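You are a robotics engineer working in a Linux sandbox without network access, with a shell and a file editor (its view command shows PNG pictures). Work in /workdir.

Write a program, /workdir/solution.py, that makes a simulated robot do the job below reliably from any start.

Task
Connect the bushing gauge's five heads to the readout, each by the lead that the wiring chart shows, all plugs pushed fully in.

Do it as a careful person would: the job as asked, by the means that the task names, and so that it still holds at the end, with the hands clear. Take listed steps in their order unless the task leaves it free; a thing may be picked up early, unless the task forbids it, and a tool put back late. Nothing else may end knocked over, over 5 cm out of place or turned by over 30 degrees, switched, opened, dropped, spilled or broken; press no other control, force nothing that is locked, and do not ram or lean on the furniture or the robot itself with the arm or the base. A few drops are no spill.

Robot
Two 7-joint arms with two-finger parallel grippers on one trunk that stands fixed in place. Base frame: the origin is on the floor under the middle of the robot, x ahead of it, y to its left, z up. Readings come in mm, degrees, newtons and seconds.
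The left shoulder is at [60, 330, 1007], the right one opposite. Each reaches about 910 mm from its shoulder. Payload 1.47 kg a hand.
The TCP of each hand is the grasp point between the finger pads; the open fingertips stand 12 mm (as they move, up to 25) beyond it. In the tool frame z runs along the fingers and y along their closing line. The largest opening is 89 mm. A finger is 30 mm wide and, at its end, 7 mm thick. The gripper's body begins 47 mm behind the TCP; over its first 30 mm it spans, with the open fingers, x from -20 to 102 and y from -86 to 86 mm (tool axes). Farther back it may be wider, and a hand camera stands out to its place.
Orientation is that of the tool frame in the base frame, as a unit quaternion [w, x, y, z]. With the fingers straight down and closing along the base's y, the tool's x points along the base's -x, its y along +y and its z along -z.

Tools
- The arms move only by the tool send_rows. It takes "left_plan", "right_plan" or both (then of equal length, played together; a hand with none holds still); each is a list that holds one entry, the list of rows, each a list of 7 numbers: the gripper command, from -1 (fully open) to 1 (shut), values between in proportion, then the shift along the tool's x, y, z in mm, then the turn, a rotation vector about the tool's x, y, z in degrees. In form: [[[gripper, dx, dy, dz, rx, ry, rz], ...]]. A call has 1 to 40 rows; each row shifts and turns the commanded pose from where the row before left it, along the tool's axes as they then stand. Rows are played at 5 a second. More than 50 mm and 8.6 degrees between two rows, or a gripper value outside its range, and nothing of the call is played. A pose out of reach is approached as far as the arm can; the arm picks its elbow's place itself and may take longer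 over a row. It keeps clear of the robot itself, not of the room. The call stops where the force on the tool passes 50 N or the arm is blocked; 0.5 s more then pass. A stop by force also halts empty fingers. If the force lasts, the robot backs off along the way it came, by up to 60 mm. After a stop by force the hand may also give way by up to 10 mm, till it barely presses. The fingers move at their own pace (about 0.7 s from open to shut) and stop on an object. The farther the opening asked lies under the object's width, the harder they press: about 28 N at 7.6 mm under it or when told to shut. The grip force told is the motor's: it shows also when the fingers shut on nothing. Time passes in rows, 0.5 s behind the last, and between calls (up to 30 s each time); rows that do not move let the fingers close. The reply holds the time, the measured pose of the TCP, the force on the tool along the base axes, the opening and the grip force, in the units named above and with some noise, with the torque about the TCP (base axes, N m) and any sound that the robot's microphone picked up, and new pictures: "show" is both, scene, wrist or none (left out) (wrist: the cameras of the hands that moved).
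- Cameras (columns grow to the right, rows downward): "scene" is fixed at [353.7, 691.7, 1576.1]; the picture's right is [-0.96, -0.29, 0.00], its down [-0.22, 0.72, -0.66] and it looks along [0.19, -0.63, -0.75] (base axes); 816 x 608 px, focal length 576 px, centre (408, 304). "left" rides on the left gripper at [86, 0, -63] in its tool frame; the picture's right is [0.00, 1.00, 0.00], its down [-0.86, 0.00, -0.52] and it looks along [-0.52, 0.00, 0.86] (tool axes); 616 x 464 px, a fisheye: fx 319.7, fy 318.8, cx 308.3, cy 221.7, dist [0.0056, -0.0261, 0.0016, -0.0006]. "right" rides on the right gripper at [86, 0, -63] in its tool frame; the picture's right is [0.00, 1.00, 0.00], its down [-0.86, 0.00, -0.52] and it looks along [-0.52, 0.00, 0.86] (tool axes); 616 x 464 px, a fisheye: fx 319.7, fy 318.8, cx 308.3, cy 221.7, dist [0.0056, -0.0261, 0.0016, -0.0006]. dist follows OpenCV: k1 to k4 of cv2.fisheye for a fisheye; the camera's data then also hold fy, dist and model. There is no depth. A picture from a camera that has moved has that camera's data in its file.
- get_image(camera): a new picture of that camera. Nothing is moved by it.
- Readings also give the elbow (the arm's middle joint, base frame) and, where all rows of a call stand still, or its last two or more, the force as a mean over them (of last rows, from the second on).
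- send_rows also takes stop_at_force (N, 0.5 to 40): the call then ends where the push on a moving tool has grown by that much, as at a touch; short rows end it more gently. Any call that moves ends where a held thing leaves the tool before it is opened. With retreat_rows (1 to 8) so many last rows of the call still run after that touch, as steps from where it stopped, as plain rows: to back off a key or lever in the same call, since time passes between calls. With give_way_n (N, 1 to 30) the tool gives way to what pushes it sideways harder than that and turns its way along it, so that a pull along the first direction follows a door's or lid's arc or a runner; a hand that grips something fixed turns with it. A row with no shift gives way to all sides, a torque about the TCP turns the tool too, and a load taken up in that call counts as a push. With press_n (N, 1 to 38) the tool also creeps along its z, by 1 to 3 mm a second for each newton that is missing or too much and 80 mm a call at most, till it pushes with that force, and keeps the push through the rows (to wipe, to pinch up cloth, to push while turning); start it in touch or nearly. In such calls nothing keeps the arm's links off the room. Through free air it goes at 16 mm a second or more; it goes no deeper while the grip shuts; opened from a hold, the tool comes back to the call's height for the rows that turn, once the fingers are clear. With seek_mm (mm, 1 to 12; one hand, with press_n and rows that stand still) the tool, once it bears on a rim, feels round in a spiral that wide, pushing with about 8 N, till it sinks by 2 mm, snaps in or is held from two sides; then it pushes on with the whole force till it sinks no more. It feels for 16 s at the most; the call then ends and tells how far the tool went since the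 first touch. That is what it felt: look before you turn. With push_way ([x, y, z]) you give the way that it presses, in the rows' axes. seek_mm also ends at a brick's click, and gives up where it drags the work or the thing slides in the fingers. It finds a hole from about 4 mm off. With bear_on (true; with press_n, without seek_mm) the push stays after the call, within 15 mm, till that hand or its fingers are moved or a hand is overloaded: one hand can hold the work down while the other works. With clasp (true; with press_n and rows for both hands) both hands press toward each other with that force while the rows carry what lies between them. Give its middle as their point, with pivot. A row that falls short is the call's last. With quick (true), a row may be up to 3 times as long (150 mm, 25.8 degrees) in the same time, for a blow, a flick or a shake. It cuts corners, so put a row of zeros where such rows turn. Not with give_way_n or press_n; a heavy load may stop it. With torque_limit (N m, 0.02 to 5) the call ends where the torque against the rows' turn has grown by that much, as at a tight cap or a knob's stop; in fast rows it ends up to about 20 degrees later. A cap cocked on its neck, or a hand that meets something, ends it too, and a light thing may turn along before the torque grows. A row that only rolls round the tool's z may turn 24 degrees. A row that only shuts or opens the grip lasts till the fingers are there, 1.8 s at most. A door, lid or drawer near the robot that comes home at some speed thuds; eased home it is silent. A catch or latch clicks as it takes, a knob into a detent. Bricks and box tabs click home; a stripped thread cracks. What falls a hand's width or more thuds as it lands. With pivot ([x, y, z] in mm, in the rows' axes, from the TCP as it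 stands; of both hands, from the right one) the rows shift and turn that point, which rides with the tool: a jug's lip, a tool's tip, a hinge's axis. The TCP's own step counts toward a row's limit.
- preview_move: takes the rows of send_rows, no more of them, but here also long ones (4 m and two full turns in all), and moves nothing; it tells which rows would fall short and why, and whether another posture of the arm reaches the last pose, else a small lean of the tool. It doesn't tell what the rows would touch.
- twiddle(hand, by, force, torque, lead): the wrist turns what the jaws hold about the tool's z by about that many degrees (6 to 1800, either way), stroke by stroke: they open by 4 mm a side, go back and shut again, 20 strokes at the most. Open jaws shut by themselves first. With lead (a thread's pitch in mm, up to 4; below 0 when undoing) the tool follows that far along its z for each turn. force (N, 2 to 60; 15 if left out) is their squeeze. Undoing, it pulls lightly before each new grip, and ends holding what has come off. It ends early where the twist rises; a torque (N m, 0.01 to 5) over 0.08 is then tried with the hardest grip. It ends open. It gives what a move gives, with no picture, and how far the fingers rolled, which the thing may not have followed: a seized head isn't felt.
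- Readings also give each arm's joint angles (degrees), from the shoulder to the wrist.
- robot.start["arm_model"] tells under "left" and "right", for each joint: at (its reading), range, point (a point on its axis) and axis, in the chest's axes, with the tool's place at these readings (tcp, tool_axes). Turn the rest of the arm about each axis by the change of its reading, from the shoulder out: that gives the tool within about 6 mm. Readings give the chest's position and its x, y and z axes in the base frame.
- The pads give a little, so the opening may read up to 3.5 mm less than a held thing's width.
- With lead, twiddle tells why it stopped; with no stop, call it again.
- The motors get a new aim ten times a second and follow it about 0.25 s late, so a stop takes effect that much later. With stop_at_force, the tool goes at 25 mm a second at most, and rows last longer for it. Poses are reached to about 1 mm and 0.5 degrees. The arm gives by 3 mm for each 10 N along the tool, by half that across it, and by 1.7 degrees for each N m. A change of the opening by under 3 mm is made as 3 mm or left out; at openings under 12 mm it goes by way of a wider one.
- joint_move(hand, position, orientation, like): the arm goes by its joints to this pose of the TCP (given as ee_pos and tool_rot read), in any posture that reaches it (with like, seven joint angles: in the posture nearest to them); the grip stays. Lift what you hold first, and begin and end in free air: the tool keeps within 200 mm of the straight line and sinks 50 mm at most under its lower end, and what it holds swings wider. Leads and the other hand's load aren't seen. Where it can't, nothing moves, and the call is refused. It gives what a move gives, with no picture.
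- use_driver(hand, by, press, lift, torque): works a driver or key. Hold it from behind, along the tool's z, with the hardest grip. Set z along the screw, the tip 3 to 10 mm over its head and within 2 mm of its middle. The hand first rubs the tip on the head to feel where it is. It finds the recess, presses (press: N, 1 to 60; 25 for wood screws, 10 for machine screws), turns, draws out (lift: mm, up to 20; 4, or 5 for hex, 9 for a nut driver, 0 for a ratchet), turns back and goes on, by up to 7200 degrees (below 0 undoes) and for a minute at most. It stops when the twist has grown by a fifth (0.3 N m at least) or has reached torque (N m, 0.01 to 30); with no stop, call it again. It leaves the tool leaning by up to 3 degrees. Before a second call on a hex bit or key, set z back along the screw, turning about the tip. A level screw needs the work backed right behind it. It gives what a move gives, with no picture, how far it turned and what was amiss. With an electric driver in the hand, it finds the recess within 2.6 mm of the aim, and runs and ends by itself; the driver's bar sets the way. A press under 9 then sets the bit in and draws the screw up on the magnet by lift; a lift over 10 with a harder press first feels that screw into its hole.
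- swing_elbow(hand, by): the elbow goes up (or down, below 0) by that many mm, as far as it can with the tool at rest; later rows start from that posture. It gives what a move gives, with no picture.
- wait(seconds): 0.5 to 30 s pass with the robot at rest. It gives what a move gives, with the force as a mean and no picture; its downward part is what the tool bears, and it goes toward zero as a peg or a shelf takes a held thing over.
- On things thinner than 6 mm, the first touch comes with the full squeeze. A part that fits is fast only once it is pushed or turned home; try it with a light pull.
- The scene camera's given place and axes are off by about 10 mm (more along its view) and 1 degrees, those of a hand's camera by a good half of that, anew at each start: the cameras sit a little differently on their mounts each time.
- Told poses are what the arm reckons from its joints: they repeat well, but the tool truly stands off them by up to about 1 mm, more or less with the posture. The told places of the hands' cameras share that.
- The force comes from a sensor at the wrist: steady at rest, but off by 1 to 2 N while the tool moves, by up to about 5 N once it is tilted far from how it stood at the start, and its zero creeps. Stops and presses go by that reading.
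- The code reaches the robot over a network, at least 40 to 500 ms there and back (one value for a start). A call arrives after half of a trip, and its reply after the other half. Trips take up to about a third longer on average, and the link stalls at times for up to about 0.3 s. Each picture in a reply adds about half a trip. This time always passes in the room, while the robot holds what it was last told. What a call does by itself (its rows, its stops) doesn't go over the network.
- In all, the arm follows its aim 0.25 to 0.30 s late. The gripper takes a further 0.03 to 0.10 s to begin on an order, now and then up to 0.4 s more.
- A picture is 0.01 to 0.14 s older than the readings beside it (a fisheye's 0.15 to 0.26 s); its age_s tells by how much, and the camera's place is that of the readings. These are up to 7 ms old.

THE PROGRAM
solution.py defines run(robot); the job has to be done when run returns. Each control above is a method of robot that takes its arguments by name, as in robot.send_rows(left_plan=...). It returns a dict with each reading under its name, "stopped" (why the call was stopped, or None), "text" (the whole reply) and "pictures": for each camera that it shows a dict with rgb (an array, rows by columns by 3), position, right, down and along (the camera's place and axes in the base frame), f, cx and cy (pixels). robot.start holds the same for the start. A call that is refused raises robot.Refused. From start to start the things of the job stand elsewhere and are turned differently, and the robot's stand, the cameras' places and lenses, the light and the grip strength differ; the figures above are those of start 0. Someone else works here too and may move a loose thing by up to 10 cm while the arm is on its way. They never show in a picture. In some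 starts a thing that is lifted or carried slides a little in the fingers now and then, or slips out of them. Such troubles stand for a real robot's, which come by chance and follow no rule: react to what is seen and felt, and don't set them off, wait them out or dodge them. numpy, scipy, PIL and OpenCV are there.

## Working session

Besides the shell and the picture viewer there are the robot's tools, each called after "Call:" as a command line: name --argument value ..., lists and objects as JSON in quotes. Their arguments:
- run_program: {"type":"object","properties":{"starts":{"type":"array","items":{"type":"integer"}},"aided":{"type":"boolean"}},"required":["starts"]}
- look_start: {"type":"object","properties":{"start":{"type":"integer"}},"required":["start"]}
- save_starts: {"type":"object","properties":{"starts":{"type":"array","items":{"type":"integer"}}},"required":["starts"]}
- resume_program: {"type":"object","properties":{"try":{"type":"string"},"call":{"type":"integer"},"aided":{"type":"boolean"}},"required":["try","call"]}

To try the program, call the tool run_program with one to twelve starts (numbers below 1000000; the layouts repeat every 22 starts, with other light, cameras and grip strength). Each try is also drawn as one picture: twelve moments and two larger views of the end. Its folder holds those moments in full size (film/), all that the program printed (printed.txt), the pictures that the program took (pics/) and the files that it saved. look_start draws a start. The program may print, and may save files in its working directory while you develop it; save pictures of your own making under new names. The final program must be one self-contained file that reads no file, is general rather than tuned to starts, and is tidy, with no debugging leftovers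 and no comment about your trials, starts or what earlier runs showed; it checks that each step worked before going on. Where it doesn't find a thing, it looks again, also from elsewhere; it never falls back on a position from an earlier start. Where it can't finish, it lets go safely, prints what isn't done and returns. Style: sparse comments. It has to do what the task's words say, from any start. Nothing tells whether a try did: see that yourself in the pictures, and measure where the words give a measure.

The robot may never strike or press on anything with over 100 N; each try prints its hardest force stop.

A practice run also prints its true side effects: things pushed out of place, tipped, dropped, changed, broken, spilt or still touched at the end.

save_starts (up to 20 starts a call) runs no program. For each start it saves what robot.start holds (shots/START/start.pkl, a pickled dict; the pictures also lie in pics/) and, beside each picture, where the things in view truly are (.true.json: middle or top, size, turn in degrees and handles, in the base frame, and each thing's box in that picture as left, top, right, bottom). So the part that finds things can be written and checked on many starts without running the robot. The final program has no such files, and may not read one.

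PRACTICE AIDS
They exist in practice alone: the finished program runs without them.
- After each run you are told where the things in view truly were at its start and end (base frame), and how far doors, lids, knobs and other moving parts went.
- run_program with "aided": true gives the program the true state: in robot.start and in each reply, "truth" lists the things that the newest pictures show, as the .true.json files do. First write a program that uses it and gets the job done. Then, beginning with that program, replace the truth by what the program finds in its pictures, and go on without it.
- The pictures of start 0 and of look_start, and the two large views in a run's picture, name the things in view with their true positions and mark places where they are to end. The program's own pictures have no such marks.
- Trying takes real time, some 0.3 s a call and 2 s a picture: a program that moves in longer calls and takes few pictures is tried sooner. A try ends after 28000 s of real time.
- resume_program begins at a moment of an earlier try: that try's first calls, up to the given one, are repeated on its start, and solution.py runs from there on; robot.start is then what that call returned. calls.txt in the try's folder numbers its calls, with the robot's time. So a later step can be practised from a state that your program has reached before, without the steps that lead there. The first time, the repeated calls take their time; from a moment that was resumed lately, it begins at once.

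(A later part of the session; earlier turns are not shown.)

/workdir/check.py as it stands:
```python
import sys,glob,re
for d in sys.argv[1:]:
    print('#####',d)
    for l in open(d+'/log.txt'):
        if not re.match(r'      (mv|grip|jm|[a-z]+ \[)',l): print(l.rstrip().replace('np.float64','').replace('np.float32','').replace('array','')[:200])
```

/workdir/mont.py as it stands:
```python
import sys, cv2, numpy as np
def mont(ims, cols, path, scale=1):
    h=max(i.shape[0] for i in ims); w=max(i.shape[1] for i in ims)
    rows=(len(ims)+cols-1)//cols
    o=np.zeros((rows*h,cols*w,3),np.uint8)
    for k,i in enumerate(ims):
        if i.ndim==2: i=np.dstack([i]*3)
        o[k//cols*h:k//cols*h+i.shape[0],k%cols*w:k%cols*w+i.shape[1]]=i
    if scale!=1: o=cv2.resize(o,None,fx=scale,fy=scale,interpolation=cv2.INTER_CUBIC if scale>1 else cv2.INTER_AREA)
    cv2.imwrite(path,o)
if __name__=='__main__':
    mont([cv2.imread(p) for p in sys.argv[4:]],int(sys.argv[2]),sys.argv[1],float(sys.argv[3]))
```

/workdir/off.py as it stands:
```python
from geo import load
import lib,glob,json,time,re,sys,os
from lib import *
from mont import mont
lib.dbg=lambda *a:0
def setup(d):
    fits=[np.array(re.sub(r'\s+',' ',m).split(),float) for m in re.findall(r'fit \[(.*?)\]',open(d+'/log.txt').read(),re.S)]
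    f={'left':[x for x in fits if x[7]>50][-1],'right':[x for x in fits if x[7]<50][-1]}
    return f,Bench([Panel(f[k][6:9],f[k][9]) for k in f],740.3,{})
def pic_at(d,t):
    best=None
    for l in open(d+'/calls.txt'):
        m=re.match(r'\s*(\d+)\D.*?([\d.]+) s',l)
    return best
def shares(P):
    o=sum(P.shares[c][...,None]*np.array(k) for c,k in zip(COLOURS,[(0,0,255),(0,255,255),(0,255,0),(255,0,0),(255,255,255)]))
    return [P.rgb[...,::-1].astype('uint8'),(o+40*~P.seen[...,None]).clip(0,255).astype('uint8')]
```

```bash
cd /workdir && python check.py runs/014_start9 | head -32; grep -A24 -m1 '== gauge green' runs/014_start9/log.txt | grep 'mv\|grip' | cut -c1-130; python check.py runs/014_start0 | grep -v 'push\|first\|stand' | cut -c1-120| head -75
```

```text
##### runs/014_start9
   row 1.2 [585.7 258.1 785.9] -1.7
   fit [  0.28  -0.71   7.51   0.11   0.66  -0.91 590.53 260.95 780.48  -0.14] [5, 4, 5, 5, 5] 0.1 0.43
   row 1.2 [595.7 -63.8 767.6] 0.4
   fit [  4.68   6.38  -9.79  -0.06  -0.09   0.22 588.85 -59.38 778.88   0.13] [5, 5, 5, 5, 5] 0.24 1.09
   chart ['yellow', 'red', 'blue', 'white', 'green'] (([0, 1, 2, 3, 4]), (0.8550552), (0.43909073)) (([1, 3, 0, 4, 2]), (0.7978406), (0.06914139))
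   bench 740.0 740.3 [475. 448. 746.]
== gauge green 70.3 [ -90.9   61.6  115.5  125.4  -52.5   91.9 -128.5] missing set()
   grasp [561.5 277.  746.8] 86 cost 4.6 off -8.0 lean -20.0 18.0 4.6
    close (([-0.2,  0.3]), (-0.0), 0.03)
    grip short 3.3 0.0 [-0.4  0.5  8.9]
   FAILED the fingers missed the green plug
== gauge green 92.7 [ -91.7   60.4  115.4  125.5  -51.5   90.8 -129.2] missing set()
   grasp [562.9 276.7 746.8] 85 cost 4.5 off -8.0 lean -20.0 18.0 4.6
    close (([ 0.3, -0.3]), (-0.2), 0.03)
    grip short 3.3 0.0 [0.  0.4 1.7]
   FAILED the fingers missed the green plug
== gauge green 115.1 [ -91.7   60.3  115.4  125.6  -51.6   90.8 -129.1] missing set()
   FAILED the green cord cannot be pinched
== gauge white 125.3 [ -91.3   61.1  115.5  125.6  -52.3   91.3 -128.8] missing set()
   grasp [490.7 395.7 746.8] 88 cost 0.0 off -8.0 lean 0.0 22.0 0.0
    close (([0.2, 0.3]), (0.6), 0.12)
    grip short 0.2 12.9 [-0.1  0.2  0.2]
    standoff [-7.8  0.3 18.7]
    first touch 5.9 [ 0.3 -0.4]
    push 12 2.9 [ 0.1 -0.3] [ 0.2 -0.2  0. ] False
    push 22 8.0 [-0.2 -0.8] [ 0.3 -0.1 -1.1] True
== gauge yellow 163.3 [ -91.2   60.8  115.4  125.4  -52.    91.4 -128.8] missing set()
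   grasp [508.4 304.3 746.8] 79 cost 0.0 off -8.0 lean 0.0 22.0 0.0
    close (([-0.1, -0.3]), (0.0), 0.02)
    grip short 0.1 12.9 [0.4 0.2 0.1]
    standoff [-7.2  0.6 18.6]
      mv l 74.2 [552.2 361.1 888.8] [-0.   0.1 -0.1] [0.2 0.2 0.1] 21.6 -62.8  
      mv l 77.0 [539.1 270.6 806.9] [-0.3 -0.2 -0.1] [-0.2 -0.1  0.9] 17.7 -30.9  
      mv l 78.2 [544.9 270.1 789.9] [ 1.3  0.5 -0.4] [0.  0.4 0.5] 17.7 -29.0  
      mv l 79.8 [550.4 269.7 774.9] [-0.1 -0.9  1.1] [-0.1  0.2  0.8] 17.7 -27.6  
      mv l 82.0 [553.8 269.4 765.5] [-2.5 -0.1  6.9] [0.  0.1 1.8] 17.7 -27.9 stopped in row 8 (left hand): the force on the tool 
      mv l 82.8 [551.8 269.3 771. ] [-0.5 -0.1  1.1] [-1.5  0.7  5.4] 17.7 -27.9  
      grip 84.0 0 0.0 22.7 [-0.4  0.5  8.9]
    grip short 3.3 0.0 [-0.4  0.5  8.9]
      grip 85.7 18.0 18.0 0.0 [-0.1  0.2  0.6]
      mv l 87.3 [535.6 270.3 821.7] [-0.9  1.  -4.4] [0.  0.  0.5] 18.0 -33.2  
      mv l 88.9 [534.7 271.3 960. ] [-0.2 -0.2  0.1] [0.  0.1 0.4] 18.0 -47.4  
      mv l 92.7 [455.2 346.1 978.1] [ 0.2  0.  -0.1] [0.1 0.2 0. ] 18.0 -129.2  
##### runs/014_start0
   row 1.2 [685.9 206.7 781.8] -0.2
   fit [  4.55  -0.35   3.32  -0.04  -0.38  -0.08 689.42 208.93 779.97  -0.  ] [5, 5, 5, 5, 5] 0.14 0.65
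   row 1.2 [ 684.1 -115.7  785.7] -1.5
   fit [   2.75   -2.26    7.81    0.04    0.51   -0.88  689.75 -110.94  779.93    0.14] [4, 5, 4, 5, 5] 0.16 0.76
   chart ['yellow', 'red', 'blue', 'white', 'green'] (([0, 1, 2, 3, 4]), (0.8284664), (0.33038545)) (([1, 3, 0, 4, 2]), 
   bench 739.5 740.3 [525. 343. 746.]
== gauge green 73.7 [ -69.8   24.8   84.6  108.6  -26.1   70.9 -146.7] missing set()
   grasp [576.4 335.6 746.8] 88 cost 2.3 off -8.0 lean 0.0 22.0 4.6
    close (([ 0.2, -0. ]), (-0.0), 0.04)
    grip short 0.0 12.8 [ 0.   0.  -0.1]
   regrip at [602.1 360.  746.8] 88
    close (([ 0.1, -0.5]), (-0.1), 0.07)
    grip short 0.1 12.8 [ 0.  -0.1  0.4]
== gauge white 126.7 [ -68.8   21.1   82.   109.   -22.4   69.4 -149.4] missing set()
   grasp [646.4 385.3 746.8] 91 cost 0.1 off -8.0 lean -5.0 22.0 0.0
    close (([-0.1, -0.4]), (0.3), 0.09)
    grip short -0.2 12.8 [ 0.1  0.  -0.2]
== gauge yellow 166.6 [ -69.9   25.3   85.   108.6  -26.7   71.1 -146.2] missing set()
   grasp [666.7 235.6 746.8] 91 cost 3.5 off -8.0 lean -25.0 18.0 0.0
    close (([ 0.3, -0.7]), (-0.1), 0.02)
    grip short -1.2 12.8 [-0.2  0.1  1.6]
   regrip at [592.2 260.1 746.8] 90
    close (([1.2, 3.1]), (5.0), 0.06)
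    grip short 0.1 12.8 [0.4 0.1 0.4]
== gauge blue 223.8 [ -70.2   24.6   85.   108.9  -26.1   70.6 -146.5] missing set()
   grasp [626.2 267.5 746.8] 87 cost 0.0 off -8.0 lean -2.5 22.0 0.0
    close (([ 0.4, -0.2]), (-0.1), 0.03)
    grip short 0.1 12.8 [ 0.3  0.2 -0.2]
== gauge red 261.8 [ -68.6   20.5   81.5  109.   -21.7   69.3 -149.5] missing set()
   grasp [586.1 457.2 746.8] 80 cost 0.0 off -8.0 lean 0.0 22.0 0.0
    close (([-0.1,  0. ]), (0.0), 0.03)
    grip short 0.2 12.8 [ 0.2 -0.4  0.1]
    inspect red (([-0.6, -0.1]), 0.03)
    inspect yellow (([-0.6, -0.5]), 0.04)
    inspect white (([0.1, 0.1]), 0.03)
    inspect blue (([-0.3,  0.1]), 0.02)
    inspect green (([-0.1,  0.3]), 0.03)
   bench 739.4 740.2 [ 524. -224.  746.]
== readout blue 321.6 [ -51.7   25.4   78.   104.8  -26.2   71.5 -136.2] missing set()
   grasp [ 590.  -305.2  746.7] 268 cost 0.0 off -8.0 lean 0.0 22.0 0.0
    close (([-0.1, -0. ]), (-0.2), 0.02)
    grip short 0.2 12.8 [ 0.4  0.3 -0.1]
== readout yellow 362.5 [ -51.2   25.9   78.   104.3  -26.8   72.1 -135.8] missing set()
   FAILED the yellow cord cannot be pinched
== readout yellow 373.2 [ -51.7   25.9   78.4  104.6  -26.9   71.8 -135.6] missing set()
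   FAILED the yellow cord cannot be pinched
== readout yellow 384.0 [ -51.2   25.9   78.   104.3  -26.8   72.1 -135.7] missing set()
   FAILED the yellow cord cannot be pinched
== readout red 394.5 [ -51.6   25.    77.8  104.9  -25.8   71.3 -136.5] missing set()
   grasp [ 488.2 -123.4  746.7] 260 cost 0.0 off -8.0 lean 0.0 22.0 0.0
    close (([-0.4,  0.3]), (-0.2), 0.02)
    grip short -0.0 12.8 [ 0.9  0.3 -0.3]
== readout green 434.8 [ -51.3   26.    78.   104.4  -26.8   71.9 -135.8] missing set()
   grasp [ 556.2 -296.5  746.7] 274 cost 0.0 off -8.0 lean 0.0 22.0 0.0
    close (([-0.1,  0.1]), (-0.4), 0.03)
    grip short 0.2 12.8 [0.3 0.4 0. ]
== readout white 473.5 [ -51.4   24.9   77.5  104.9  -25.9   71.2 -136.6] missing set()
   grasp [ 655.3 -265.9  746.7] 263 cost 0.1 off -8.0 lean 5.0 22.0 0.0
    close (([-0.1,  0.2]), (-0.3), 0.06)
    grip short -0.3 12.8 [0.7 0.5 0.3]
== readout yellow 517.8 [ -52.9   35.7   67.2   92.8  -33.8   74.4 -150.4] missing set()
   FAILED the yellow plug is not where it was seen
== readout yellow 531.1 [ -52.6   35.9   67.2   92.5  -34.2   74.8 -150.1] missing set()
   FAILED the yellow plug is not where it was seen
== readout yellow 545.8 [ -53.    35.6   67.4   92.9  -33.8   74.4 -150.2] missing set()
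   FAILED the yellow plug is not where it was seen
== readout yellow 560.6 [ -52.5   35.6   66.8   92.6  -33.6   74.6 -150.4] missing set()
   FAILED the yellow plug is not where it was seen
== readout yellow 575.2 [ -52.5   35.5   66.8   92.8  -33.6   74.5 -150.2] missing set()
   FAILED the yellow plug is not where it was seen
== readout yellow 588.5 [ -52.6   35.8   67.1   92.6  -33.9   74.6 -150.2] missing set()
   FAILED the yellow plug is not where it was seen
    inspect red (([-0.2, -0.3]), 0.05)
    inspect yellow None
```

```bash
cd /workdir && python - <<'E'
from off import *
ims=[]
for d,side,ks in (('runs/014_start9','left',range(7,15)),('runs/014_start0','right',(8,9,10,11))):
    ps=sorted(glob.glob(d+f'/pics/*_{side}.png'))
    ims+=[cv2.imread(ps[k])[::-1,::-1] for k in ks]
mont(ims,4,'v/a.png',0.7)
E
```

```text
(no output)
```

View /workdir/v/a.png

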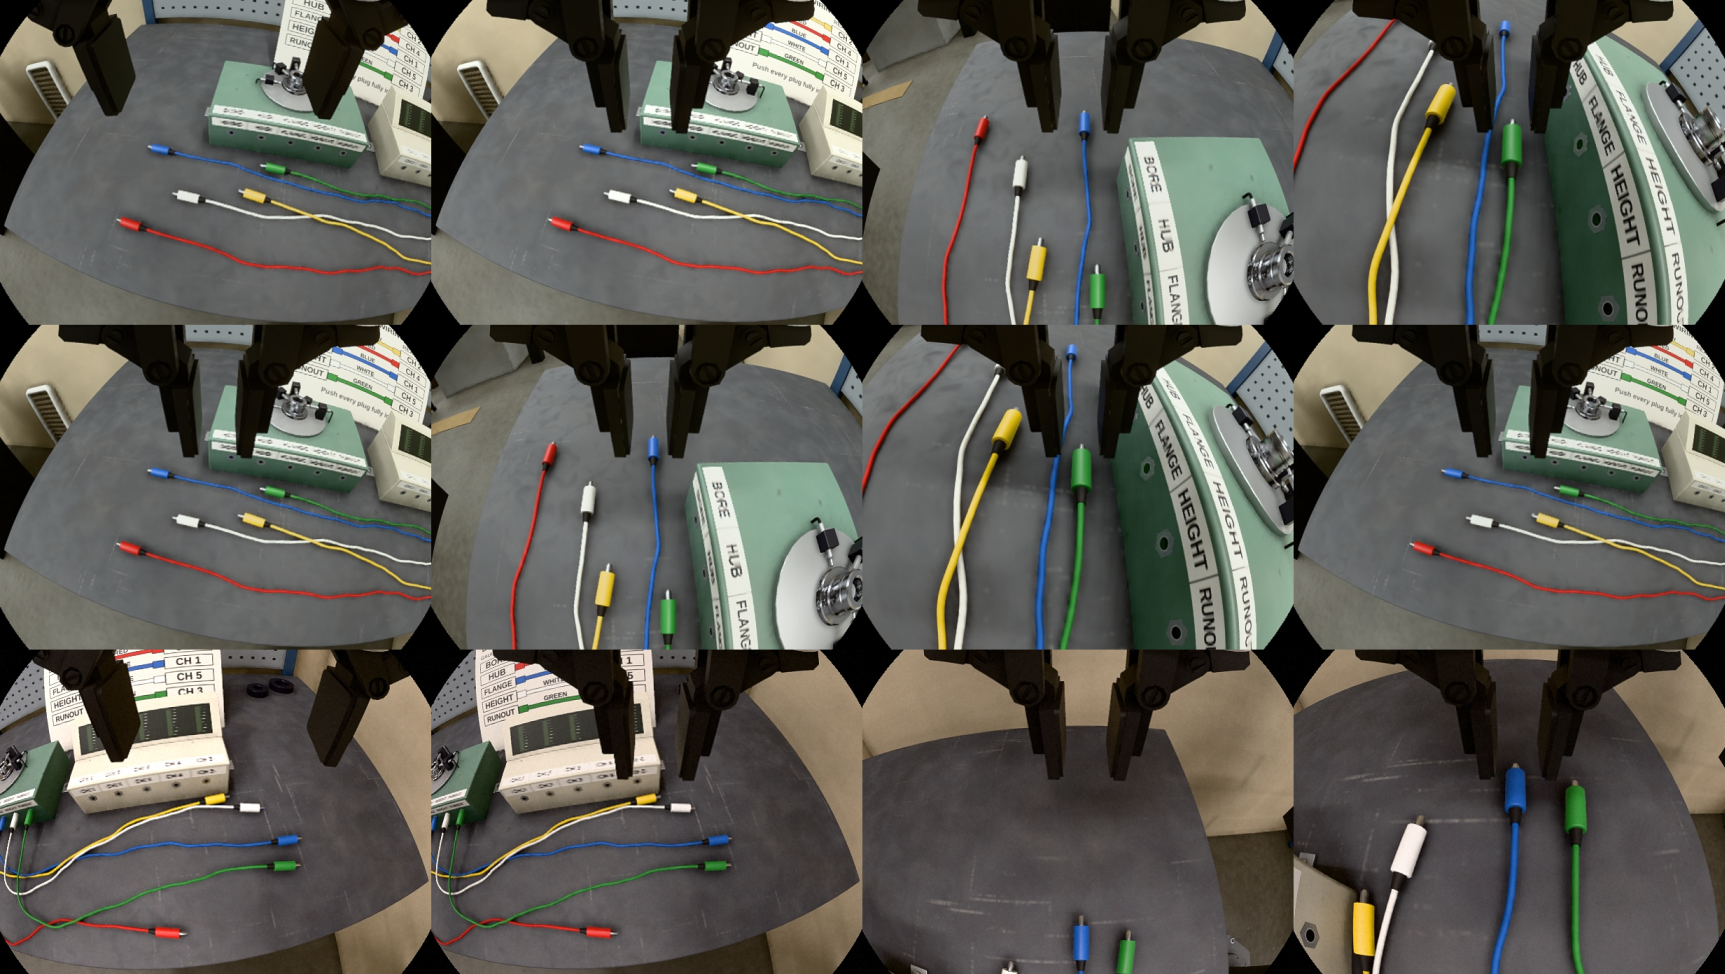

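```bash
cd /workdir && ls && wc -l parts/*.py && cat parts/p1.py parts/p2.py
```

```text
__pycache__
build.py
check.py
geo.py
kin.py
lib.py
mont.py
off.py
parts
pics
runs
shots
solution.py
start0
t1.py
t2.py
t3.py
t4.py
t5.py
t6.py
t7.py
v
xlib.py
  217 parts/p1.py
  173 parts/p2.py
  141 parts/p2b.py
   92 parts/p3.py
  120 parts/p4.py
  365 parts/p5.py
   22 parts/x1.py
 1130 total
"""Wire the bushing gauge's five heads to the readout as the wiring chart shows.

Lengths are in mm, angles in degrees and forces in N, all in the base frame.
"""
import itertools

import cv2
import numpy as np
from scipy import ndimage
from scipy.optimize import least_squares, linear_sum_assignment
from scipy.spatial.transform import Rotation

UP = np.array([0.0, 0.0, 1.0])
FINGERS_DOWN = np.diag([-1.0, 1.0, -1.0])
COLOURS = ("red", "yellow", "green", "blue", "white")

BENCH_HEIGHT = 740.0  # nominal; each hand feels for the true height
SOCKET_PITCH = 45.0
SOCKET_HEIGHT = 40.5
BARREL_RADIUS = 6.5
BARREL_HALF = 15.0
BOOT_END = -25.0  # along a plug, from the middle of its barrel
PIN_END = 24.5
CORD_THICKNESS = 4.6
FINGER_REACH = 25.0  # fingertips beyond the TCP when nearly shut
MAX_OPENING = 89.0


def dbg(*a): print(*a, file=open('log.txt', 'a'))  #DBG
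np.set_printoptions(suppress=True, linewidth=200)  #DBG
class Failure(Exception):
    """A step that did not work."""


def unit(v):
    return v / np.linalg.norm(v, axis=-1, keepdims=True)


def heading(yaw):
    return np.array([np.cos(np.radians(yaw)), np.sin(np.radians(yaw)), 0.0])


def yaw_of(v):
    return float(np.degrees(np.arctan2(v[1], v[0])))


def wrap(angle):
    return (angle + 180.0) % 360.0 - 180.0


def attitude(yaw=0.0, pitch=0.0, roll=0.0):
    """Tool axes: fingers down and camera behind, then rolled, pitched forward and yawed."""
    return Rotation.from_euler("ZYX", [yaw, -pitch, roll], degrees=True).as_matrix() @ FINGERS_DOWN


def disc(radius):
    y, x = np.ogrid[-int(radius):int(radius) + 1, -int(radius):int(radius) + 1]
    return (x * x + y * y <= radius * radius).astype(np.uint8)


# ---------------------------------------------------------------- pictures

class View:
    """A hand camera's picture; mount is the camera's error (shift, turn) in its own axes."""

    def __init__(self, picture, mount=np.zeros(6)):
        self.picture = picture
        self.rgb = np.asarray(picture["rgb"])
        axes = np.array([picture["right"], picture["down"], picture["along"]], float).T
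        self.position = np.asarray(picture["position"], float) + axes @ mount[:3]
        self.axes = axes @ Rotation.from_rotvec(mount[3:], degrees=True).as_matrix()
        self.focal = np.array([picture["f"], picture["fy"]])
        self.centre = np.array([picture["cx"], picture["cy"]])

    def _bend(self, angle):
        k, a = self.picture["dist"], angle * angle
        return 1 + a * (k[0] + a * (k[1] + a * (k[2] + a * k[3])))

    def project(self, points):
        p = (np.asarray(points, float) - self.position) @ self.axes
        radius = np.hypot(p[..., 0], p[..., 1]) + 1e-9
        angle = np.minimum(np.arctan2(radius, p[..., 2]), 1.5)
        return self.centre + self.focal * p[..., :2] * (angle * self._bend(angle) / radius)[..., None]

    def rays(self, pixels):
        p = (np.asarray(pixels, float) - self.centre) / self.focal
        radius = np.linalg.norm(p, axis=-1, keepdims=True) + 1e-9
        angle = radius
        for _ in range(10):
            angle = np.minimum(radius / self._bend(angle), 1.5)
        return np.concatenate([p / radius * np.sin(angle), np.cos(angle)], -1) @ self.axes.T

    def on_level(self, pixels, z):
        rays = self.rays(pixels)
        return self.position + rays * ((z - self.position[2]) / np.minimum(rays[..., 2], -1e-3))[..., None]

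    def sample(self, points, image=None):
        pixels = self.project(points).astype(np.float32)
        image = self.rgb if image is None else image
        return cv2.remap(image.astype(np.float32), pixels, None, cv2.INTER_LINEAR)


def grid(centre, right, down, width, height, step):
    """Points on a rectangle in space, laid out like a picture."""
    u = np.arange(-round(width / 2 / step), round(width / 2 / step) + 1) * step
    v = np.arange(-round(height / 2 / step), round(height / 2 / step) + 1) * step
    return centre + u[None, :, None] * right + v[:, None, None] * down


# ---------------------------------------------------------------- sockets

class Panel:
    """A row of five sockets, numbered from the left; yaw is the way into them."""

    def __init__(self, centre, yaw):
        self.centre, self.yaw = np.asarray(centre, float), yaw
        self.inward, self.right = heading(yaw), heading(yaw - 90)
        self.sockets = self.centre + np.arange(-2, 3)[:, None] * SOCKET_PITCH * self.right

    def point(self, out=0.0, right=0.0, up=0.0):
        return self.centre - out * self.inward + right * self.right + up * UP


def hole_contrast(grey, step):
    """How much each place looks like a dark hole with a lighter nut all round it."""
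    n = int(6 / step) + 1
    y, x = np.mgrid[-n:n + 1, -n:n + 1] * step
    radius, sector = np.hypot(x, y), np.floor(np.arctan2(y, x) / (np.pi / 4)) % 8

    def mean(mask):
        return np.log(cv2.filter2D(grey, -1, (mask / mask.sum()).astype(np.float32)).clip(0) + 10)

    ring = np.array([mean((radius > 3.6) & (radius < 5.8) & (sector == k)) for k in range(8)])
    return (ring.min(0) + ring.mean(0)) / 2 - mean(radius < 2.0) - 0.5 * ring.std(0)


def find_panels(view):
    """Rows of five evenly spaced holes on upright faces ahead of the camera, best first."""
    ahead = unit(view.axes[:, 2] * [1, 1, 0])
    rows = []
    for distance in (170, 220, 285, 370):
        middle = view.position + distance * ahead
        middle[2] = BENCH_HEIGHT + SOCKET_HEIGHT
        points = grid(middle, np.cross(ahead, UP), -UP, 2.4 * distance, 0.3 * distance + 40, 0.7)
        score = hole_contrast(view.sample(points).mean(2), 0.7)
        peaks = np.argwhere((score == ndimage.maximum_filter(score, 15)) & (score > 0.08))
        peaks = peaks[np.argsort(-score[tuple(peaks.T)])[:70]]
        strength = np.minimum(score[tuple(peaks.T)], 0.6)
        rays = points[tuple(peaks.T)] - view.position
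        level = rays / -rays[:, 2:]
        for i, j in itertools.combinations(range(len(peaks)), 2):
            span = level[j] - level[i]
            drop = 4 * SOCKET_PITCH / np.linalg.norm(span)
            centre = drop * (level[i] + level[j]) / 2
            if abs(unit(span) @ ahead) > 0.5 or not 0.8 < centre @ ahead / distance < 1.25:
                continue
            if abs(view.position[2] - drop - BENCH_HEIGHT - SOCKET_HEIGHT) > 20:
                continue
            wanted = unit(level[i] + np.linspace(0, 1, 5)[:, None] * span)
            miss = np.linalg.norm(wanted[:, None] - unit(rays), axis=2) * distance
            if miss.min(1).max() < 1.5:
                inward = np.cross(UP, span) * np.sign(np.cross(UP, span) @ ahead)
                found = strength[miss.argmin(1)]
                rows.append((found.mean() + found.min(), Panel(view.position + centre, yaw_of(inward))))
    panels = []
    for quality, panel in sorted(rows, key=lambda row: -row[0]):
        if quality > 0.6 and all(abs((panel.centre - p.centre) @ p.right) > 200 for p in panels):
            panels.append(panel)
            dbg('   row', round(quality, 2), panel.centre.round(1), round(panel.yaw, 1))  #DBG
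    return panels


def find_hole(view, socket, right, reach):
    """The pixel of the hole that lies within reach of where a socket is expected, or None."""
    points = grid(socket, right, -UP, 2 * reach + 14, 2 * reach + 14, 0.25)
    grey = view.sample(points).mean(2)
    if grey.min() <= 0:
        return None
    score = hole_contrast(grey, 0.25)
    score[np.linalg.norm(points - socket, axis=2) > reach] = 0
    if score.max() < 0.15:
        return None
    hole = points[np.unravel_index(score.argmax(), score.shape)]
    for _ in range(4):
        radius = np.linalg.norm(points - hole, axis=2)
        dark, light = np.median(grey[radius < 1.8]), np.median(grey[(radius > 3.8) & (radius < 5.5)])
        weight = np.clip((0.75 * light + 0.25 * dark - grey) / (0.5 * (light - dark) + 1e-6), 0, 1) * (radius < 4)
        if weight.sum() < 50:
            return None
        hole = np.tensordot(weight, points, 2) / weight.sum()
    return view.project(hole)


def fit_panel(pictures, panel):
    """Fit the panel's place and the camera's mount error together to pictures from several sides."""
    x = np.r_[np.zeros(6), panel.centre, panel.yaw]

    def residuals(x):
        sockets = Panel(x[6:9], x[9]).sockets
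        errors = [(View(picture, x[:6]).project(sockets[list(holes)]) - list(holes.values())).ravel()
                  for picture, holes in seen if holes]
        return np.concatenate(errors + [x[:3] / 10, x[3:6] / 1.2])

    for count, reach in [(k + 1, 13) for k in range(len(pictures))] + [(len(pictures), 3)]:
        panel, seen = Panel(x[6:9], x[9]), []
        for picture in pictures[:count]:
            view = View(picture, x[:6])
            holes = {k: find_hole(view, socket, panel.right, reach) for k, socket in enumerate(panel.sockets)}
            seen.append((picture, {k: pixel for k, pixel in holes.items() if pixel is not None}))
        if sum(len(holes) for _, holes in seen) < 3:
            raise Failure("the sockets were not seen")
        x = least_squares(residuals, x, loss="cauchy", f_scale=1.0).x
    dbg('   fit', x.round(2), [len(h) for _, h in seen], np.abs(residuals(x)[:-6]).mean().round(2), np.abs(residuals(x)[:-6]).max().round(2))  #DBG
    if sum(len(holes) >= 3 for _, holes in seen) < len(pictures) - 2 or np.median(np.abs(residuals(x))) > 1:
        raise Failure("the pictures of the sockets do not agree")
    return Panel(x[6:9], x[9]), x[:6]



# ---------------------------------------------------------------- leads

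HUES = {"red": (335, 25), "yellow": (30, 72), "green": (85, 168), "blue": (190, 250)}
CHROMA = {"red": 1.9, "yellow": 2.0, "green": 0.95, "blue": 1.45}  # in units of the bench's brightness


def ramp(x, low, high):
    return np.clip((x - low) / (high - low), 0, 1)


def colour_shares(balanced):
    """For each lead colour, how much each pixel shows it; the bench is (1, 1, 1)."""
    hue, saturation, value = cv2.split(cv2.cvtColor(balanced.astype(np.float32), cv2.COLOR_RGB2HSV))
    vivid = ramp(saturation, 0.16, 0.3)
    shares = {name: ramp(saturation * value / CHROMA[name], 0.15, 0.5) * vivid * ((hue - low) % 360 <= (high - low) % 360)
              for name, (low, high) in HUES.items()}
    shares["white"] = ramp(balanced.min(-1), 1.3, 1.9) * (1 - vivid)
    return shares


class Plug:
    """A plug: the middle of its barrel and the way that its pin points."""

    def __init__(self, colour, centre, yaw, pitch=0.0):
        self.colour, self.centre, self.yaw, self.pitch = colour, np.asarray(centre, float), yaw, pitch
        self.axis = heading(yaw) * np.cos(np.radians(pitch)) + UP * np.sin(np.radians(pitch))
        self.misfit = 0.0

    def local(self, points):
        """Level coordinates along and across the plug."""
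        return (points - self.centre) @ heading(self.yaw), (points - self.centre) @ heading(self.yaw + 90)

    def distance(self, points):
        """Distance from the plug's surface, taken as a cylinder from boot to pin."""
        offset = points - self.centre
        station = np.clip(offset @ self.axis, BOOT_END, PIN_END - BARREL_RADIUS)
        return np.linalg.norm(offset - station[..., None] * self.axis, axis=-1) - BARREL_RADIUS

    def outline(self, eye, rays, radius, start, end):
        """How far inside a cylinder on the plug's axis each ray passes."""
        offset = eye - self.centre
        along, offset_along = rays @ self.axis, offset @ self.axis
        across, offset_across = rays - along[..., None] * self.axis, offset - offset_along * self.axis
        slant = np.sqrt(1 - along ** 2)
        nearest = -(across @ offset_across) / slant ** 2
        miss = np.linalg.norm(offset_across + nearest[..., None] * across, axis=-1)
        station = offset_along + nearest * along
        chord = np.sqrt(np.maximum(radius ** 2 - miss ** 2, 0)) * np.abs(along)
        return np.minimum(radius - miss, chord + slant * np.minimum(station - start, end - station))

    def painted(self, eye, rays, blur):
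        """How much of the lead's colour each ray would meet."""
        barrel, boot, cord = (ramp(self.outline(eye, rays, *part), -blur, blur) for part in (
            (BARREL_RADIUS + 0.5, -BARREL_HALF, BARREL_HALF), (4.0, BOOT_END, -BARREL_HALF), (2.3, -60, BOOT_END)))
        if (eye - self.centre) @ self.axis < -BARREL_HALF:
            return np.maximum(cord, barrel * (1 - boot))
        return np.maximum(barrel, cord * (1 - boot))


class Bench:
    """The bench top, the boxes on it and the plugs that are seated in them."""

    BOX_HALF_WIDTH, BOX_DEPTH, BOX_HEIGHT = 125.0, 165.0, 72.0
    FRONT = 245.0  # from the boxes to the bench's edge

    def __init__(self, panels, height, seated):
        self.panels, self.height, self.seated = panels, height, seated

    def ahead_of_boxes(self, points):
        return (self.panels[0].centre - points) @ self.panels[0].inward

    def box_distance(self, points):
        """Distance from the nearest box."""
        above = (points[..., 2] - self.height - self.BOX_HEIGHT).clip(0)
        distances = []
        for panel in self.panels:
            offset = points - panel.point(-self.BOX_DEPTH / 2)
            distances.append(np.hypot((np.abs(offset @ panel.inward) - self.BOX_DEPTH / 2).clip(0),
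                                      (np.abs(offset @ panel.right) - self.BOX_HALF_WIDTH).clip(0)))
        return np.hypot(np.min(distances, axis=0), above)

    def clearance(self, points):
        return min([self.box_distance(points).min()] + [plug.distance(points).min() for plug in self.seated.values()])

    def in_sight(self, eye, points):
        """Where points over the bench are hidden neither by a box nor by a seated plug."""
        climb = (eye - points) / (eye[2] - points[..., 2:])
        free = self.ahead_of_boxes(points) < self.FRONT
        for rise in (-7, 15, 40, 64, 110):
            ground = (points + climb * rise) * [1, 1, 0]
            free &= self.box_distance(ground) > 2
        for plug in self.seated.values():
            free &= plug.outline(eye, unit(points - eye), BARREL_RADIUS + 2, BOOT_END, BARREL_HALF + 2) < 0
        return free


class Plan:
    """A picture laid out on a level, by default that of lying plugs, with the leads' colours picked out."""

    def __init__(self, view, bench, centre, yaw, width, depth, step, level=None):
        self.view, self.step = view, step
        centre = np.array([centre[0], centre[1], bench.height + BARREL_RADIUS if level is None else level])
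        self.points = grid(centre, heading(yaw - 90), -heading(yaw), width, depth, step)
        self.rays = unit(self.points - view.position)
        self.rgb = view.sample(self.points)
        self.seen = self.rgb.max(2) > 0
        self.seen &= bench.in_sight(view.position, self.points) if level is None else bench.box_distance(self.points) > 4
        lit = self.rgb[self.seen & (self.rgb.max(2) > 30)]
        if len(lit) < 100:
            raise Failure("the bench is not in view")
        balanced = self.rgb / (np.median(lit, axis=0) + 1)
        grey = np.where(self.seen & (balanced.max(2) > 0.45), balanced.min(2), 1).astype(np.float32)
        coarse = ndimage.percentile_filter(grey[::int(4 / step), ::int(4 / step)], 45, 13)
        balanced /= cv2.resize(cv2.blur(coarse, (5, 5)), grey.shape[::-1]).clip(0.6, 1.6)[..., None]
        self.shares = {name: share * self.seen for name, share in colour_shares(balanced).items()}
        self.dark = ramp(balanced.max(2), 0.75, 0.4) * self.seen

    def at(self, layer, points):
        """A layer's values at points on the plan's level; 0 off the plan."""
        origin = self.points[0, 0]
        axes = np.array([self.points[1, 0] - origin, self.points[0, 1] - origin]) / self.step ** 2
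        return ndimage.map_coordinates(layer.astype(np.float32), np.moveaxis((points - origin) @ axes.T, -1, 0), order=1)

    def others(self, colour):
        return np.max([share for name, share in self.shares.items() if name != colour], axis=0)

    def tail(self, plug):
        """How clearly a black boot and a cord follow on the barrel's rear end."""
        boot = self.at(self.dark, plug.centre - np.arange(18, 26)[:, None] * plug.axis).mean()
        ways = np.array([heading(plug.yaw + bend) for bend in range(-30, 31, 6)])
        cords = plug.centre + BOOT_END * plug.axis - np.arange(5, 30)[:, None, None] * ways
        return boot + self.at(self.shares[plug.colour], cords).mean(0).max()

    def fit(self, placed, start, blurs=(2.0, 0.8)):
        """The plug placed(x) that matches the picture best, or None."""
        x, plug = np.array(start, float), placed(start)
        own, covered = self.shares[plug.colour], self.others(plug.colour)
        for blur in blurs:
            along, across = plug.local(self.points)
            near = (np.abs(along + 4) < 33) & (np.abs(across) < 14) & self.seen
            if near.sum() * self.step ** 2 < 500:
                return None
            rays, shown, weight = self.rays[near], own[near], 1 - 0.8 * covered[near]
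            fit = least_squares(lambda x: weight * (placed(x).painted(self.view.position, rays, blur) - shown),
                                x, max_nfev=15, xtol=1e-5)
            x, plug = fit.x, placed(fit.x)
        painted = plug.painted(self.view.position, rays, blur)
        plug.misfit = float((fit.fun ** 2).sum() / (weight ** 2 * painted).sum().clip(1))
        return plug if (painted * shown).sum() * self.step ** 2 > 150 and plug.misfit < 0.4 else None

    def refit(self, plug, **options):
        """A lying plug moved and turned to where the picture shows it, or None."""
        return self.fit(lambda x: Plug(plug.colour, [x[0], x[1], plug.centre[2]], 3 * x[2]),
                        [*plug.centre[:2], plug.yaw / 3], **options)

    def plugs(self, colour):
        """The plugs of this colour that lie on the bench, best match first."""
        own = self.shares[colour].astype(np.float32)
        filled = cv2.morphologyEx(own, cv2.MORPH_CLOSE, disc(4 / self.step))
        thick = cv2.morphologyEx((filled > 0.5).astype(np.uint8), cv2.MORPH_OPEN, disc(4.5 / self.step))
        labels, count = ndimage.label(thick)
        found = []
        for k in range(1, count + 1):
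            blob = self.points[labels == k]
            if not 120 < len(blob) * self.step ** 2 < 1500:
                continue
            yaw = yaw_of(np.linalg.eigh(np.cov(blob[:, :2].T))[1][:, 1])
            fits = [plug for plug in (self.refit(Plug(colour, blob.mean(0), yaw + turn)) for turn in (0, 180)) if plug]
            found += sorted(fits, key=lambda plug: plug.misfit - 0.2 * self.tail(plug))[:1]
            dbg('     ', colour, [(p.centre[:2].round(1).tolist(), round(wrap(p.yaw), 1), round(p.misfit, 2), round(float(self.tail(p)), 2)) for p in fits])  #DBG
        return sorted(found, key=lambda plug: plug.misfit)
```

```bash
cd /workdir && cat parts/p2b.py parts/p4.py
```

```text
# ---------------------------------------------------------------- grasps

GRIP_OFFSET = -8.0  # fingers this far back on the barrel stay clear of the box when the plug is home
FINGER_HALF_WIDTH = 15.0
FINGER_THICKNESS = 7.0
WIDE, NARROW = 22.0, 18.0


def hand_hull(opening):
    """Points on the outside of the gripper, in tool axes."""
    back = np.arange(0.0, 73.0, 4.0)
    half = opening / 2 + np.interp(back, [0, 55, 59, 72], [FINGER_THICKNESS, 37, 47, 52])
    fingers = [(x, side * y, FINGER_REACH - b) for b, y in zip(back, half) for side in (-1, 1) for x in (-15, 0, 15)]
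    return np.array(fingers + [(x, y, -45) for x in (-20, 20, 60, 102) for y in (-45, 0, 45)])


class Grasp:
    """A pose for the open fingers round a lying plug. The hand may lean aside, or stay above a cord."""

    def __init__(self, plug, offset=GRIP_OFFSET, lean=0.0, opening=WIDE, raised=0.0):
        self.plug, self.offset, self.lean, self.opening, self.raised = plug, offset, lean, opening, raised
        self.axes = attitude(plug.yaw, 0, lean)
        self.tips = max(raised, (opening / 2 + FINGER_THICKNESS) * abs(np.sin(np.radians(lean))))
        depth = (BARREL_RADIUS - self.tips) / np.cos(np.radians(lean))
        self.position = plug.centre + offset * plug.axis + (depth - FINGER_REACH) * self.axes[:, 2]
        self.firm = depth > 4.5 and abs(offset - GRIP_OFFSET) < 3

    def on(self, plug):
        return Grasp(plug, self.offset, self.lean, self.opening, self.raised)

    def pose(self, back=0.0):
        return self.position - back * self.axes[:, 2], self.axes

    def clearance(self, bench):
        hull = self.position + hand_hull(self.opening) @ self.axes.T
        way_in = hull[:6] - np.arange(5, 50, 5)[:, None, None] * self.axes[:, 2]
        return bench.clearance(np.concatenate([hull, way_in.reshape(-1, 3)]))

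    def footprint(self, inner=BARREL_RADIUS + 1.5):
        """Points on the level of the plug that the fingers land on and sweep over."""
        along = self.offset + np.arange(-FINGER_HALF_WIDTH - 1, FINGER_HALF_WIDTH + 2)
        across = np.arange(inner, self.opening / 2 + FINGER_THICKNESS + 1.5)
        across = np.r_[-across, across]
        return self.plug.centre + along[:, None, None] * self.plug.axis + across[:, None] * heading(self.plug.yaw + 90)


class Clutter:
    """What lies round a plug: cords, other plugs, and cords that cross over it."""

    def __init__(self, plan, plug):
        self.plan = plan
        along, across = plug.local(plan.points)
        itself = (along > -50) & (along < PIN_END + 4) & (np.abs(across) < BARREL_RADIUS + 4)
        self.cords = np.maximum(plan.others(plug.colour), plan.shares[plug.colour] * ~itself) > 0.5
        self.cords &= ~((along > BARREL_HALF - 2) & (along < PIN_END + 4) & (np.abs(across) < 4))
        self.plugs = np.zeros_like(self.cords)
        for colour in COLOURS:
            for other in plan.plugs(colour):
                if np.linalg.norm(other.centre - plug.centre) > 10:
                    self.plugs |= other.distance(plan.points) < 0
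        on_top = self.cords & (along > BOOT_END) & (along < BARREL_HALF) & (np.abs(across) < 4)
        self.crossing = np.zeros_like(self.cords)
        if on_top.sum() * plan.step ** 2 > 12:
            self.crossing = self.cords & (ndimage.distance_transform_edt(~on_top) * plan.step < 25)

    def area(self, layer, points):
        return float(self.plan.at(layer, points).sum())


def least_lean(plug, offset, opening, bench, limit):
    """The most upright grasp that keeps the hand off the boxes and the seated plugs, or None."""
    for lean in sorted(np.arange(-limit, limit + 1, 2.5), key=abs):
        grasp = Grasp(plug, offset, lean, opening)
        if grasp.clearance(bench) > (3 if abs(lean) < 15 else 1.5):
            return grasp
    return None


def choose_grasp(clutter, plug, bench):
    """The best way to take hold of a lying plug, or None."""
    options = []
    for offset, opening in itertools.product((GRIP_OFFSET, -4, -12, 0, -16, 5, -20, 10, 15, 19), (WIDE, NARROW)):
        grasp = least_lean(plug, offset, opening, bench, 10 if opening == WIDE else 32.5)
        if grasp is None:
            continue
        footprint = grasp.footprint()
        cost = 0.1 * abs(offset - GRIP_OFFSET) + 0.005 * grasp.lean ** 2 + 0.1 * (WIDE - opening)
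        cost += 0.5 * clutter.area(clutter.plugs, footprint) + 0.2 * clutter.area(clutter.crossing, footprint)
        cords = clutter.area(clutter.cords, footprint)
        if cords > 6:
            cost += 2 + 0.002 * cords
            grasp = Grasp(plug, offset, grasp.lean, opening, CORD_THICKNESS)
        options.append((cost, grasp))
    cost, grasp = min(options, key=lambda option: option[0], default=(np.inf, None))
    if grasp: dbg('   grasp', plug.centre.round(1), round(plug.yaw), 'cost', round(cost, 1), 'off', grasp.offset, 'lean', grasp.lean, grasp.opening, grasp.raised)  #DBG
    return grasp if cost < 15 else None


def choose_pinch(plan, colour, end, bench):
    """A place to pinch a lead's cord near its loose end, where nothing else is in the way."""
    own = plan.shares[colour].astype(np.float32)
    inside = ndimage.distance_transform_edt(own > 0.5) * plan.step
    barrels = ndimage.distance_transform_edt(inside < 5) * plan.step
    distance = np.linalg.norm(plan.points - end, axis=2)
    ridge = (inside > 1.2) & (inside > ndimage.maximum_filter(inside, 5) - 0.3) & (barrels > 25) & (distance < 170)
    others = np.maximum(plan.others(colour), barrels < 12)
    options = []
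    for point in plan.points[ridge][::max(1, ridge.sum() // 120)]:
        ways = np.array([heading(yaw) for yaw in range(0, 180, 6)])
        straight = plan.at(own, point + np.arange(-14, 15, 2)[:, None, None] * ways).mean(0)
        way = ways[straight.argmax()] * np.sign(ways[straight.argmax()] @ (end - point))
        grasp = least_lean(Plug(colour, point, yaw_of(way)), 0, NARROW, bench, 5)
        if grasp and straight.max() > 0.7 and bench.ahead_of_boxes(point) < bench.FRONT - 15:
            cost = 0.03 * np.linalg.norm(point - end) + 0.2 * plan.at(others, grasp.footprint(0)).sum()
            options.append((cost + 0.2 * plan.at(own, grasp.footprint()).sum(), grasp))
    if not options:
        raise Failure(f"the {colour} cord cannot be pinched")
    return min(options, key=lambda option: option[0])[1]


def clear_spot(clutter, plug, bench, natural_yaw):
    """A place nearby where the plug can lie free, so that upright fingers get a firm grip."""
    plan = clutter.plan
    room = ndimage.distance_transform_edt(plan.seen & ~clutter.cords & ~clutter.plugs) * plan.step
    spots = []
    for turn in (0, -20, 20, -40, 40):
        yaw = plug.yaw + turn
        centres = grid(plug.centre, heading(yaw), heading(yaw + 90), 180, 220, 5).reshape(-1, 3)
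        centres = centres[(bench.box_distance(centres) > 50) & (bench.ahead_of_boxes(centres) < bench.FRONT - 30)]
        free = plan.at(room, centres[:, None] + np.arange(-30, 21, 5)[:, None] * heading(yaw)).min(1)
        shift = centres - plug.centre
        cost = (0.02 * np.linalg.norm(shift, axis=1) + 0.02 * (shift @ plug.axis).clip(0) + 0.02 * abs(turn)
                + 0.005 * abs(wrap(yaw - natural_yaw)) + 0.15 * (25 - free).clip(0) + 0.6 * (20 - free).clip(0))
        spots += [(c, centre, yaw) for c, centre in zip(cost, centres)]
    for _, centre, yaw in sorted(spots, key=lambda spot: spot[0]):
        spot = Plug(plug.colour, centre, yaw)
        if Grasp(spot).clearance(bench) > 8:
            return spot
    raise Failure(f"there is no clear place for the {plug.colour} plug")


# ---------------------------------------------------------------- motion

class Hand:
    """One arm with its gripper and camera."""

    CAMERA = np.array([86.0, 0.0, -63.0])
    ELBOW_OUT = [-55, 25, 85, 112, -25, 70, -137]

    def __init__(self, robot, side):
        self.robot, self.side = robot, side
        self.outward = 1 if side == "left" else -1
        self.mount = np.zeros(6)
        self.take(robot.start)
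        self.grip = self.command_for(self.read("opening"))

    def read(self, name):
        return np.asarray(self.reply[f"{self.side}_{name}"], float)

    def take(self, reply):
        self.reply = reply
        self.position = self.read("ee_pos")
        self.axes = Rotation.from_quat(np.roll(self.read("tool_rot"), -1)).as_matrix()

    @staticmethod
    def command_for(opening):
        return float(np.clip(1 - 2 * opening / MAX_OPENING, -1, 1))

    def reachable_yaw(self, yaw):
        """The yaw counted the way that this wrist can turn."""
        return self.outward * ((self.outward * yaw + 40) % 360 - 40)

    def send(self, rows, **options):
        try:
            self.take(self.robot.send_rows(**{f"{self.side}_plan": [rows]}, **options))
        except self.robot.Refused as refusal:
            raise Failure(f"a move of the {self.side} hand was refused: {refusal}")
        return self.reply["stopped"]

    def still(self, count):
        return [[self.grip, 0, 0, 0, 0, 0, 0] for _ in range(count)]

    def rows_to(self, poses, step):
        rows, position, axes = [], self.position, self.axes
        for goal, goal_axes in poses:
            start, end = (self.reachable_yaw(yaw_of(a[:, 1]) - 90) for a in (axes, goal_axes))
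            tilts = [Rotation.from_euler("z", -yaw, degrees=True) * Rotation.from_matrix(a)
                     for yaw, a in ((start, axes), (end, goal_axes))]
            tilt = (tilts[0].inv() * tilts[1]).as_rotvec(degrees=True)
            count = int(max(np.linalg.norm(goal - position) / step, (abs(end - start) + np.linalg.norm(tilt)) / 8)) + 1
            shift = (goal - position) / count
            for share in np.arange(1, count + 1) / count:
                turned = (Rotation.from_euler("z", start + share * (end - start), degrees=True) * tilts[0]
                          * Rotation.from_rotvec(share * tilt, degrees=True)).as_matrix()
                turn = Rotation.from_matrix(axes.T @ turned).as_rotvec(degrees=True)
                rows.append([self.grip, *map(float, axes.T @ shift), *map(float, turn)])
                axes = turned
            position = goal
        return rows

    def move(self, *poses, step=40.0, settle=1, **options):
        """Go straight through poses (position, axes). Returns why the hand was stopped, if it was."""
        rows = self.rows_to(poses, step) + self.still(settle)
        for first in range(0, len(rows), 40):
            last = first + 40 >= len(rows)
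            if self.send(rows[first:first + 40], **{k: v for k, v in options.items() if last or k != "show"}):
                break
        dbg('      mv', self.side[0], self.reply['t'], poses[-1][0].round(1), (self.position - poses[-1][0]).round(1), self.read('force'), self.read('opening'), self.read('joint angles')[-1], (self.reply['stopped'] or '')[:90], 'SNAP' if 'snap' in self.reply['text'] else '')  #DBG
        return self.reply["stopped"]

    def go(self, *poses, **options):
        """Move through free air and make sure that the hand arrived."""
        position, axes = poses[-1]
        for way in (poses, poses[-1:]):
            if self.move(*way, **options):
                raise Failure(f"the {self.side} hand was {self.reply['stopped']}")
            if np.linalg.norm(self.position - position) < 4 and Rotation.from_matrix(self.axes.T @ axes).magnitude() < 0.04:
                return
        raise Failure(f"the {self.side} hand did not reach {np.round(position)}")

    def shift(self, by, **options):
        return self.move((self.position + by, self.axes), **options)

    def touch(self, by, force=3.0, step=0.8):
        """Creep on until something pushes back. Returns whether it did."""
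        return bool(self.shift(by, step=step, stop_at_force=force))

    def look(self, *poses, **options):
        """A picture from the last of poses, or from here."""
        self.go(*(poses or [(self.position, self.axes)]), settle=3, show="wrist", **options)
        return View(self.reply["pictures"][self.side], self.mount)

    def camera_at(self, position, yaw, pitch=0.0):
        axes = attitude(yaw, pitch)
        return position - axes @ self.CAMERA, axes

    def open_to(self, opening):
        self.grip = self.command_for(opening)
        self.send(self.still(2))
        dbg('      grip', self.reply['t'], opening, self.read('opening'), self.read('finger_force'), self.read('force'))  #DBG

    def rise(self, height):
        if self.position[2] < height:
            self.go((np.array([*self.position[:2], height]), self.axes))

    def reset_at(self, position, axes):
        """Go to a pose high above the bench, and stand there with the elbow out."""
        self.rise(BENCH_HEIGHT + 220)
        turn = np.roll(Rotation.from_matrix(axes).as_quat(), 1)
        try:
            self.take(self.robot.joint_move(hand=self.side, position=list(map(float, position)),
                                            orientation=turn.tolist(), like=self.ELBOW_OUT))
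        except self.robot.Refused:
            dbg('   JOINT MOVE REFUSED')  #DBG
            self.go((np.asarray(position, float), axes))
        dbg('      jm', self.reply['t'], self.position, self.reply['stopped'], self.read('joint angles'), self.read('elbow'))  #DBG

    def park(self):
        self.reset_at([500, 380 * self.outward, BENCH_HEIGHT + 240], attitude(30 * self.outward))
```

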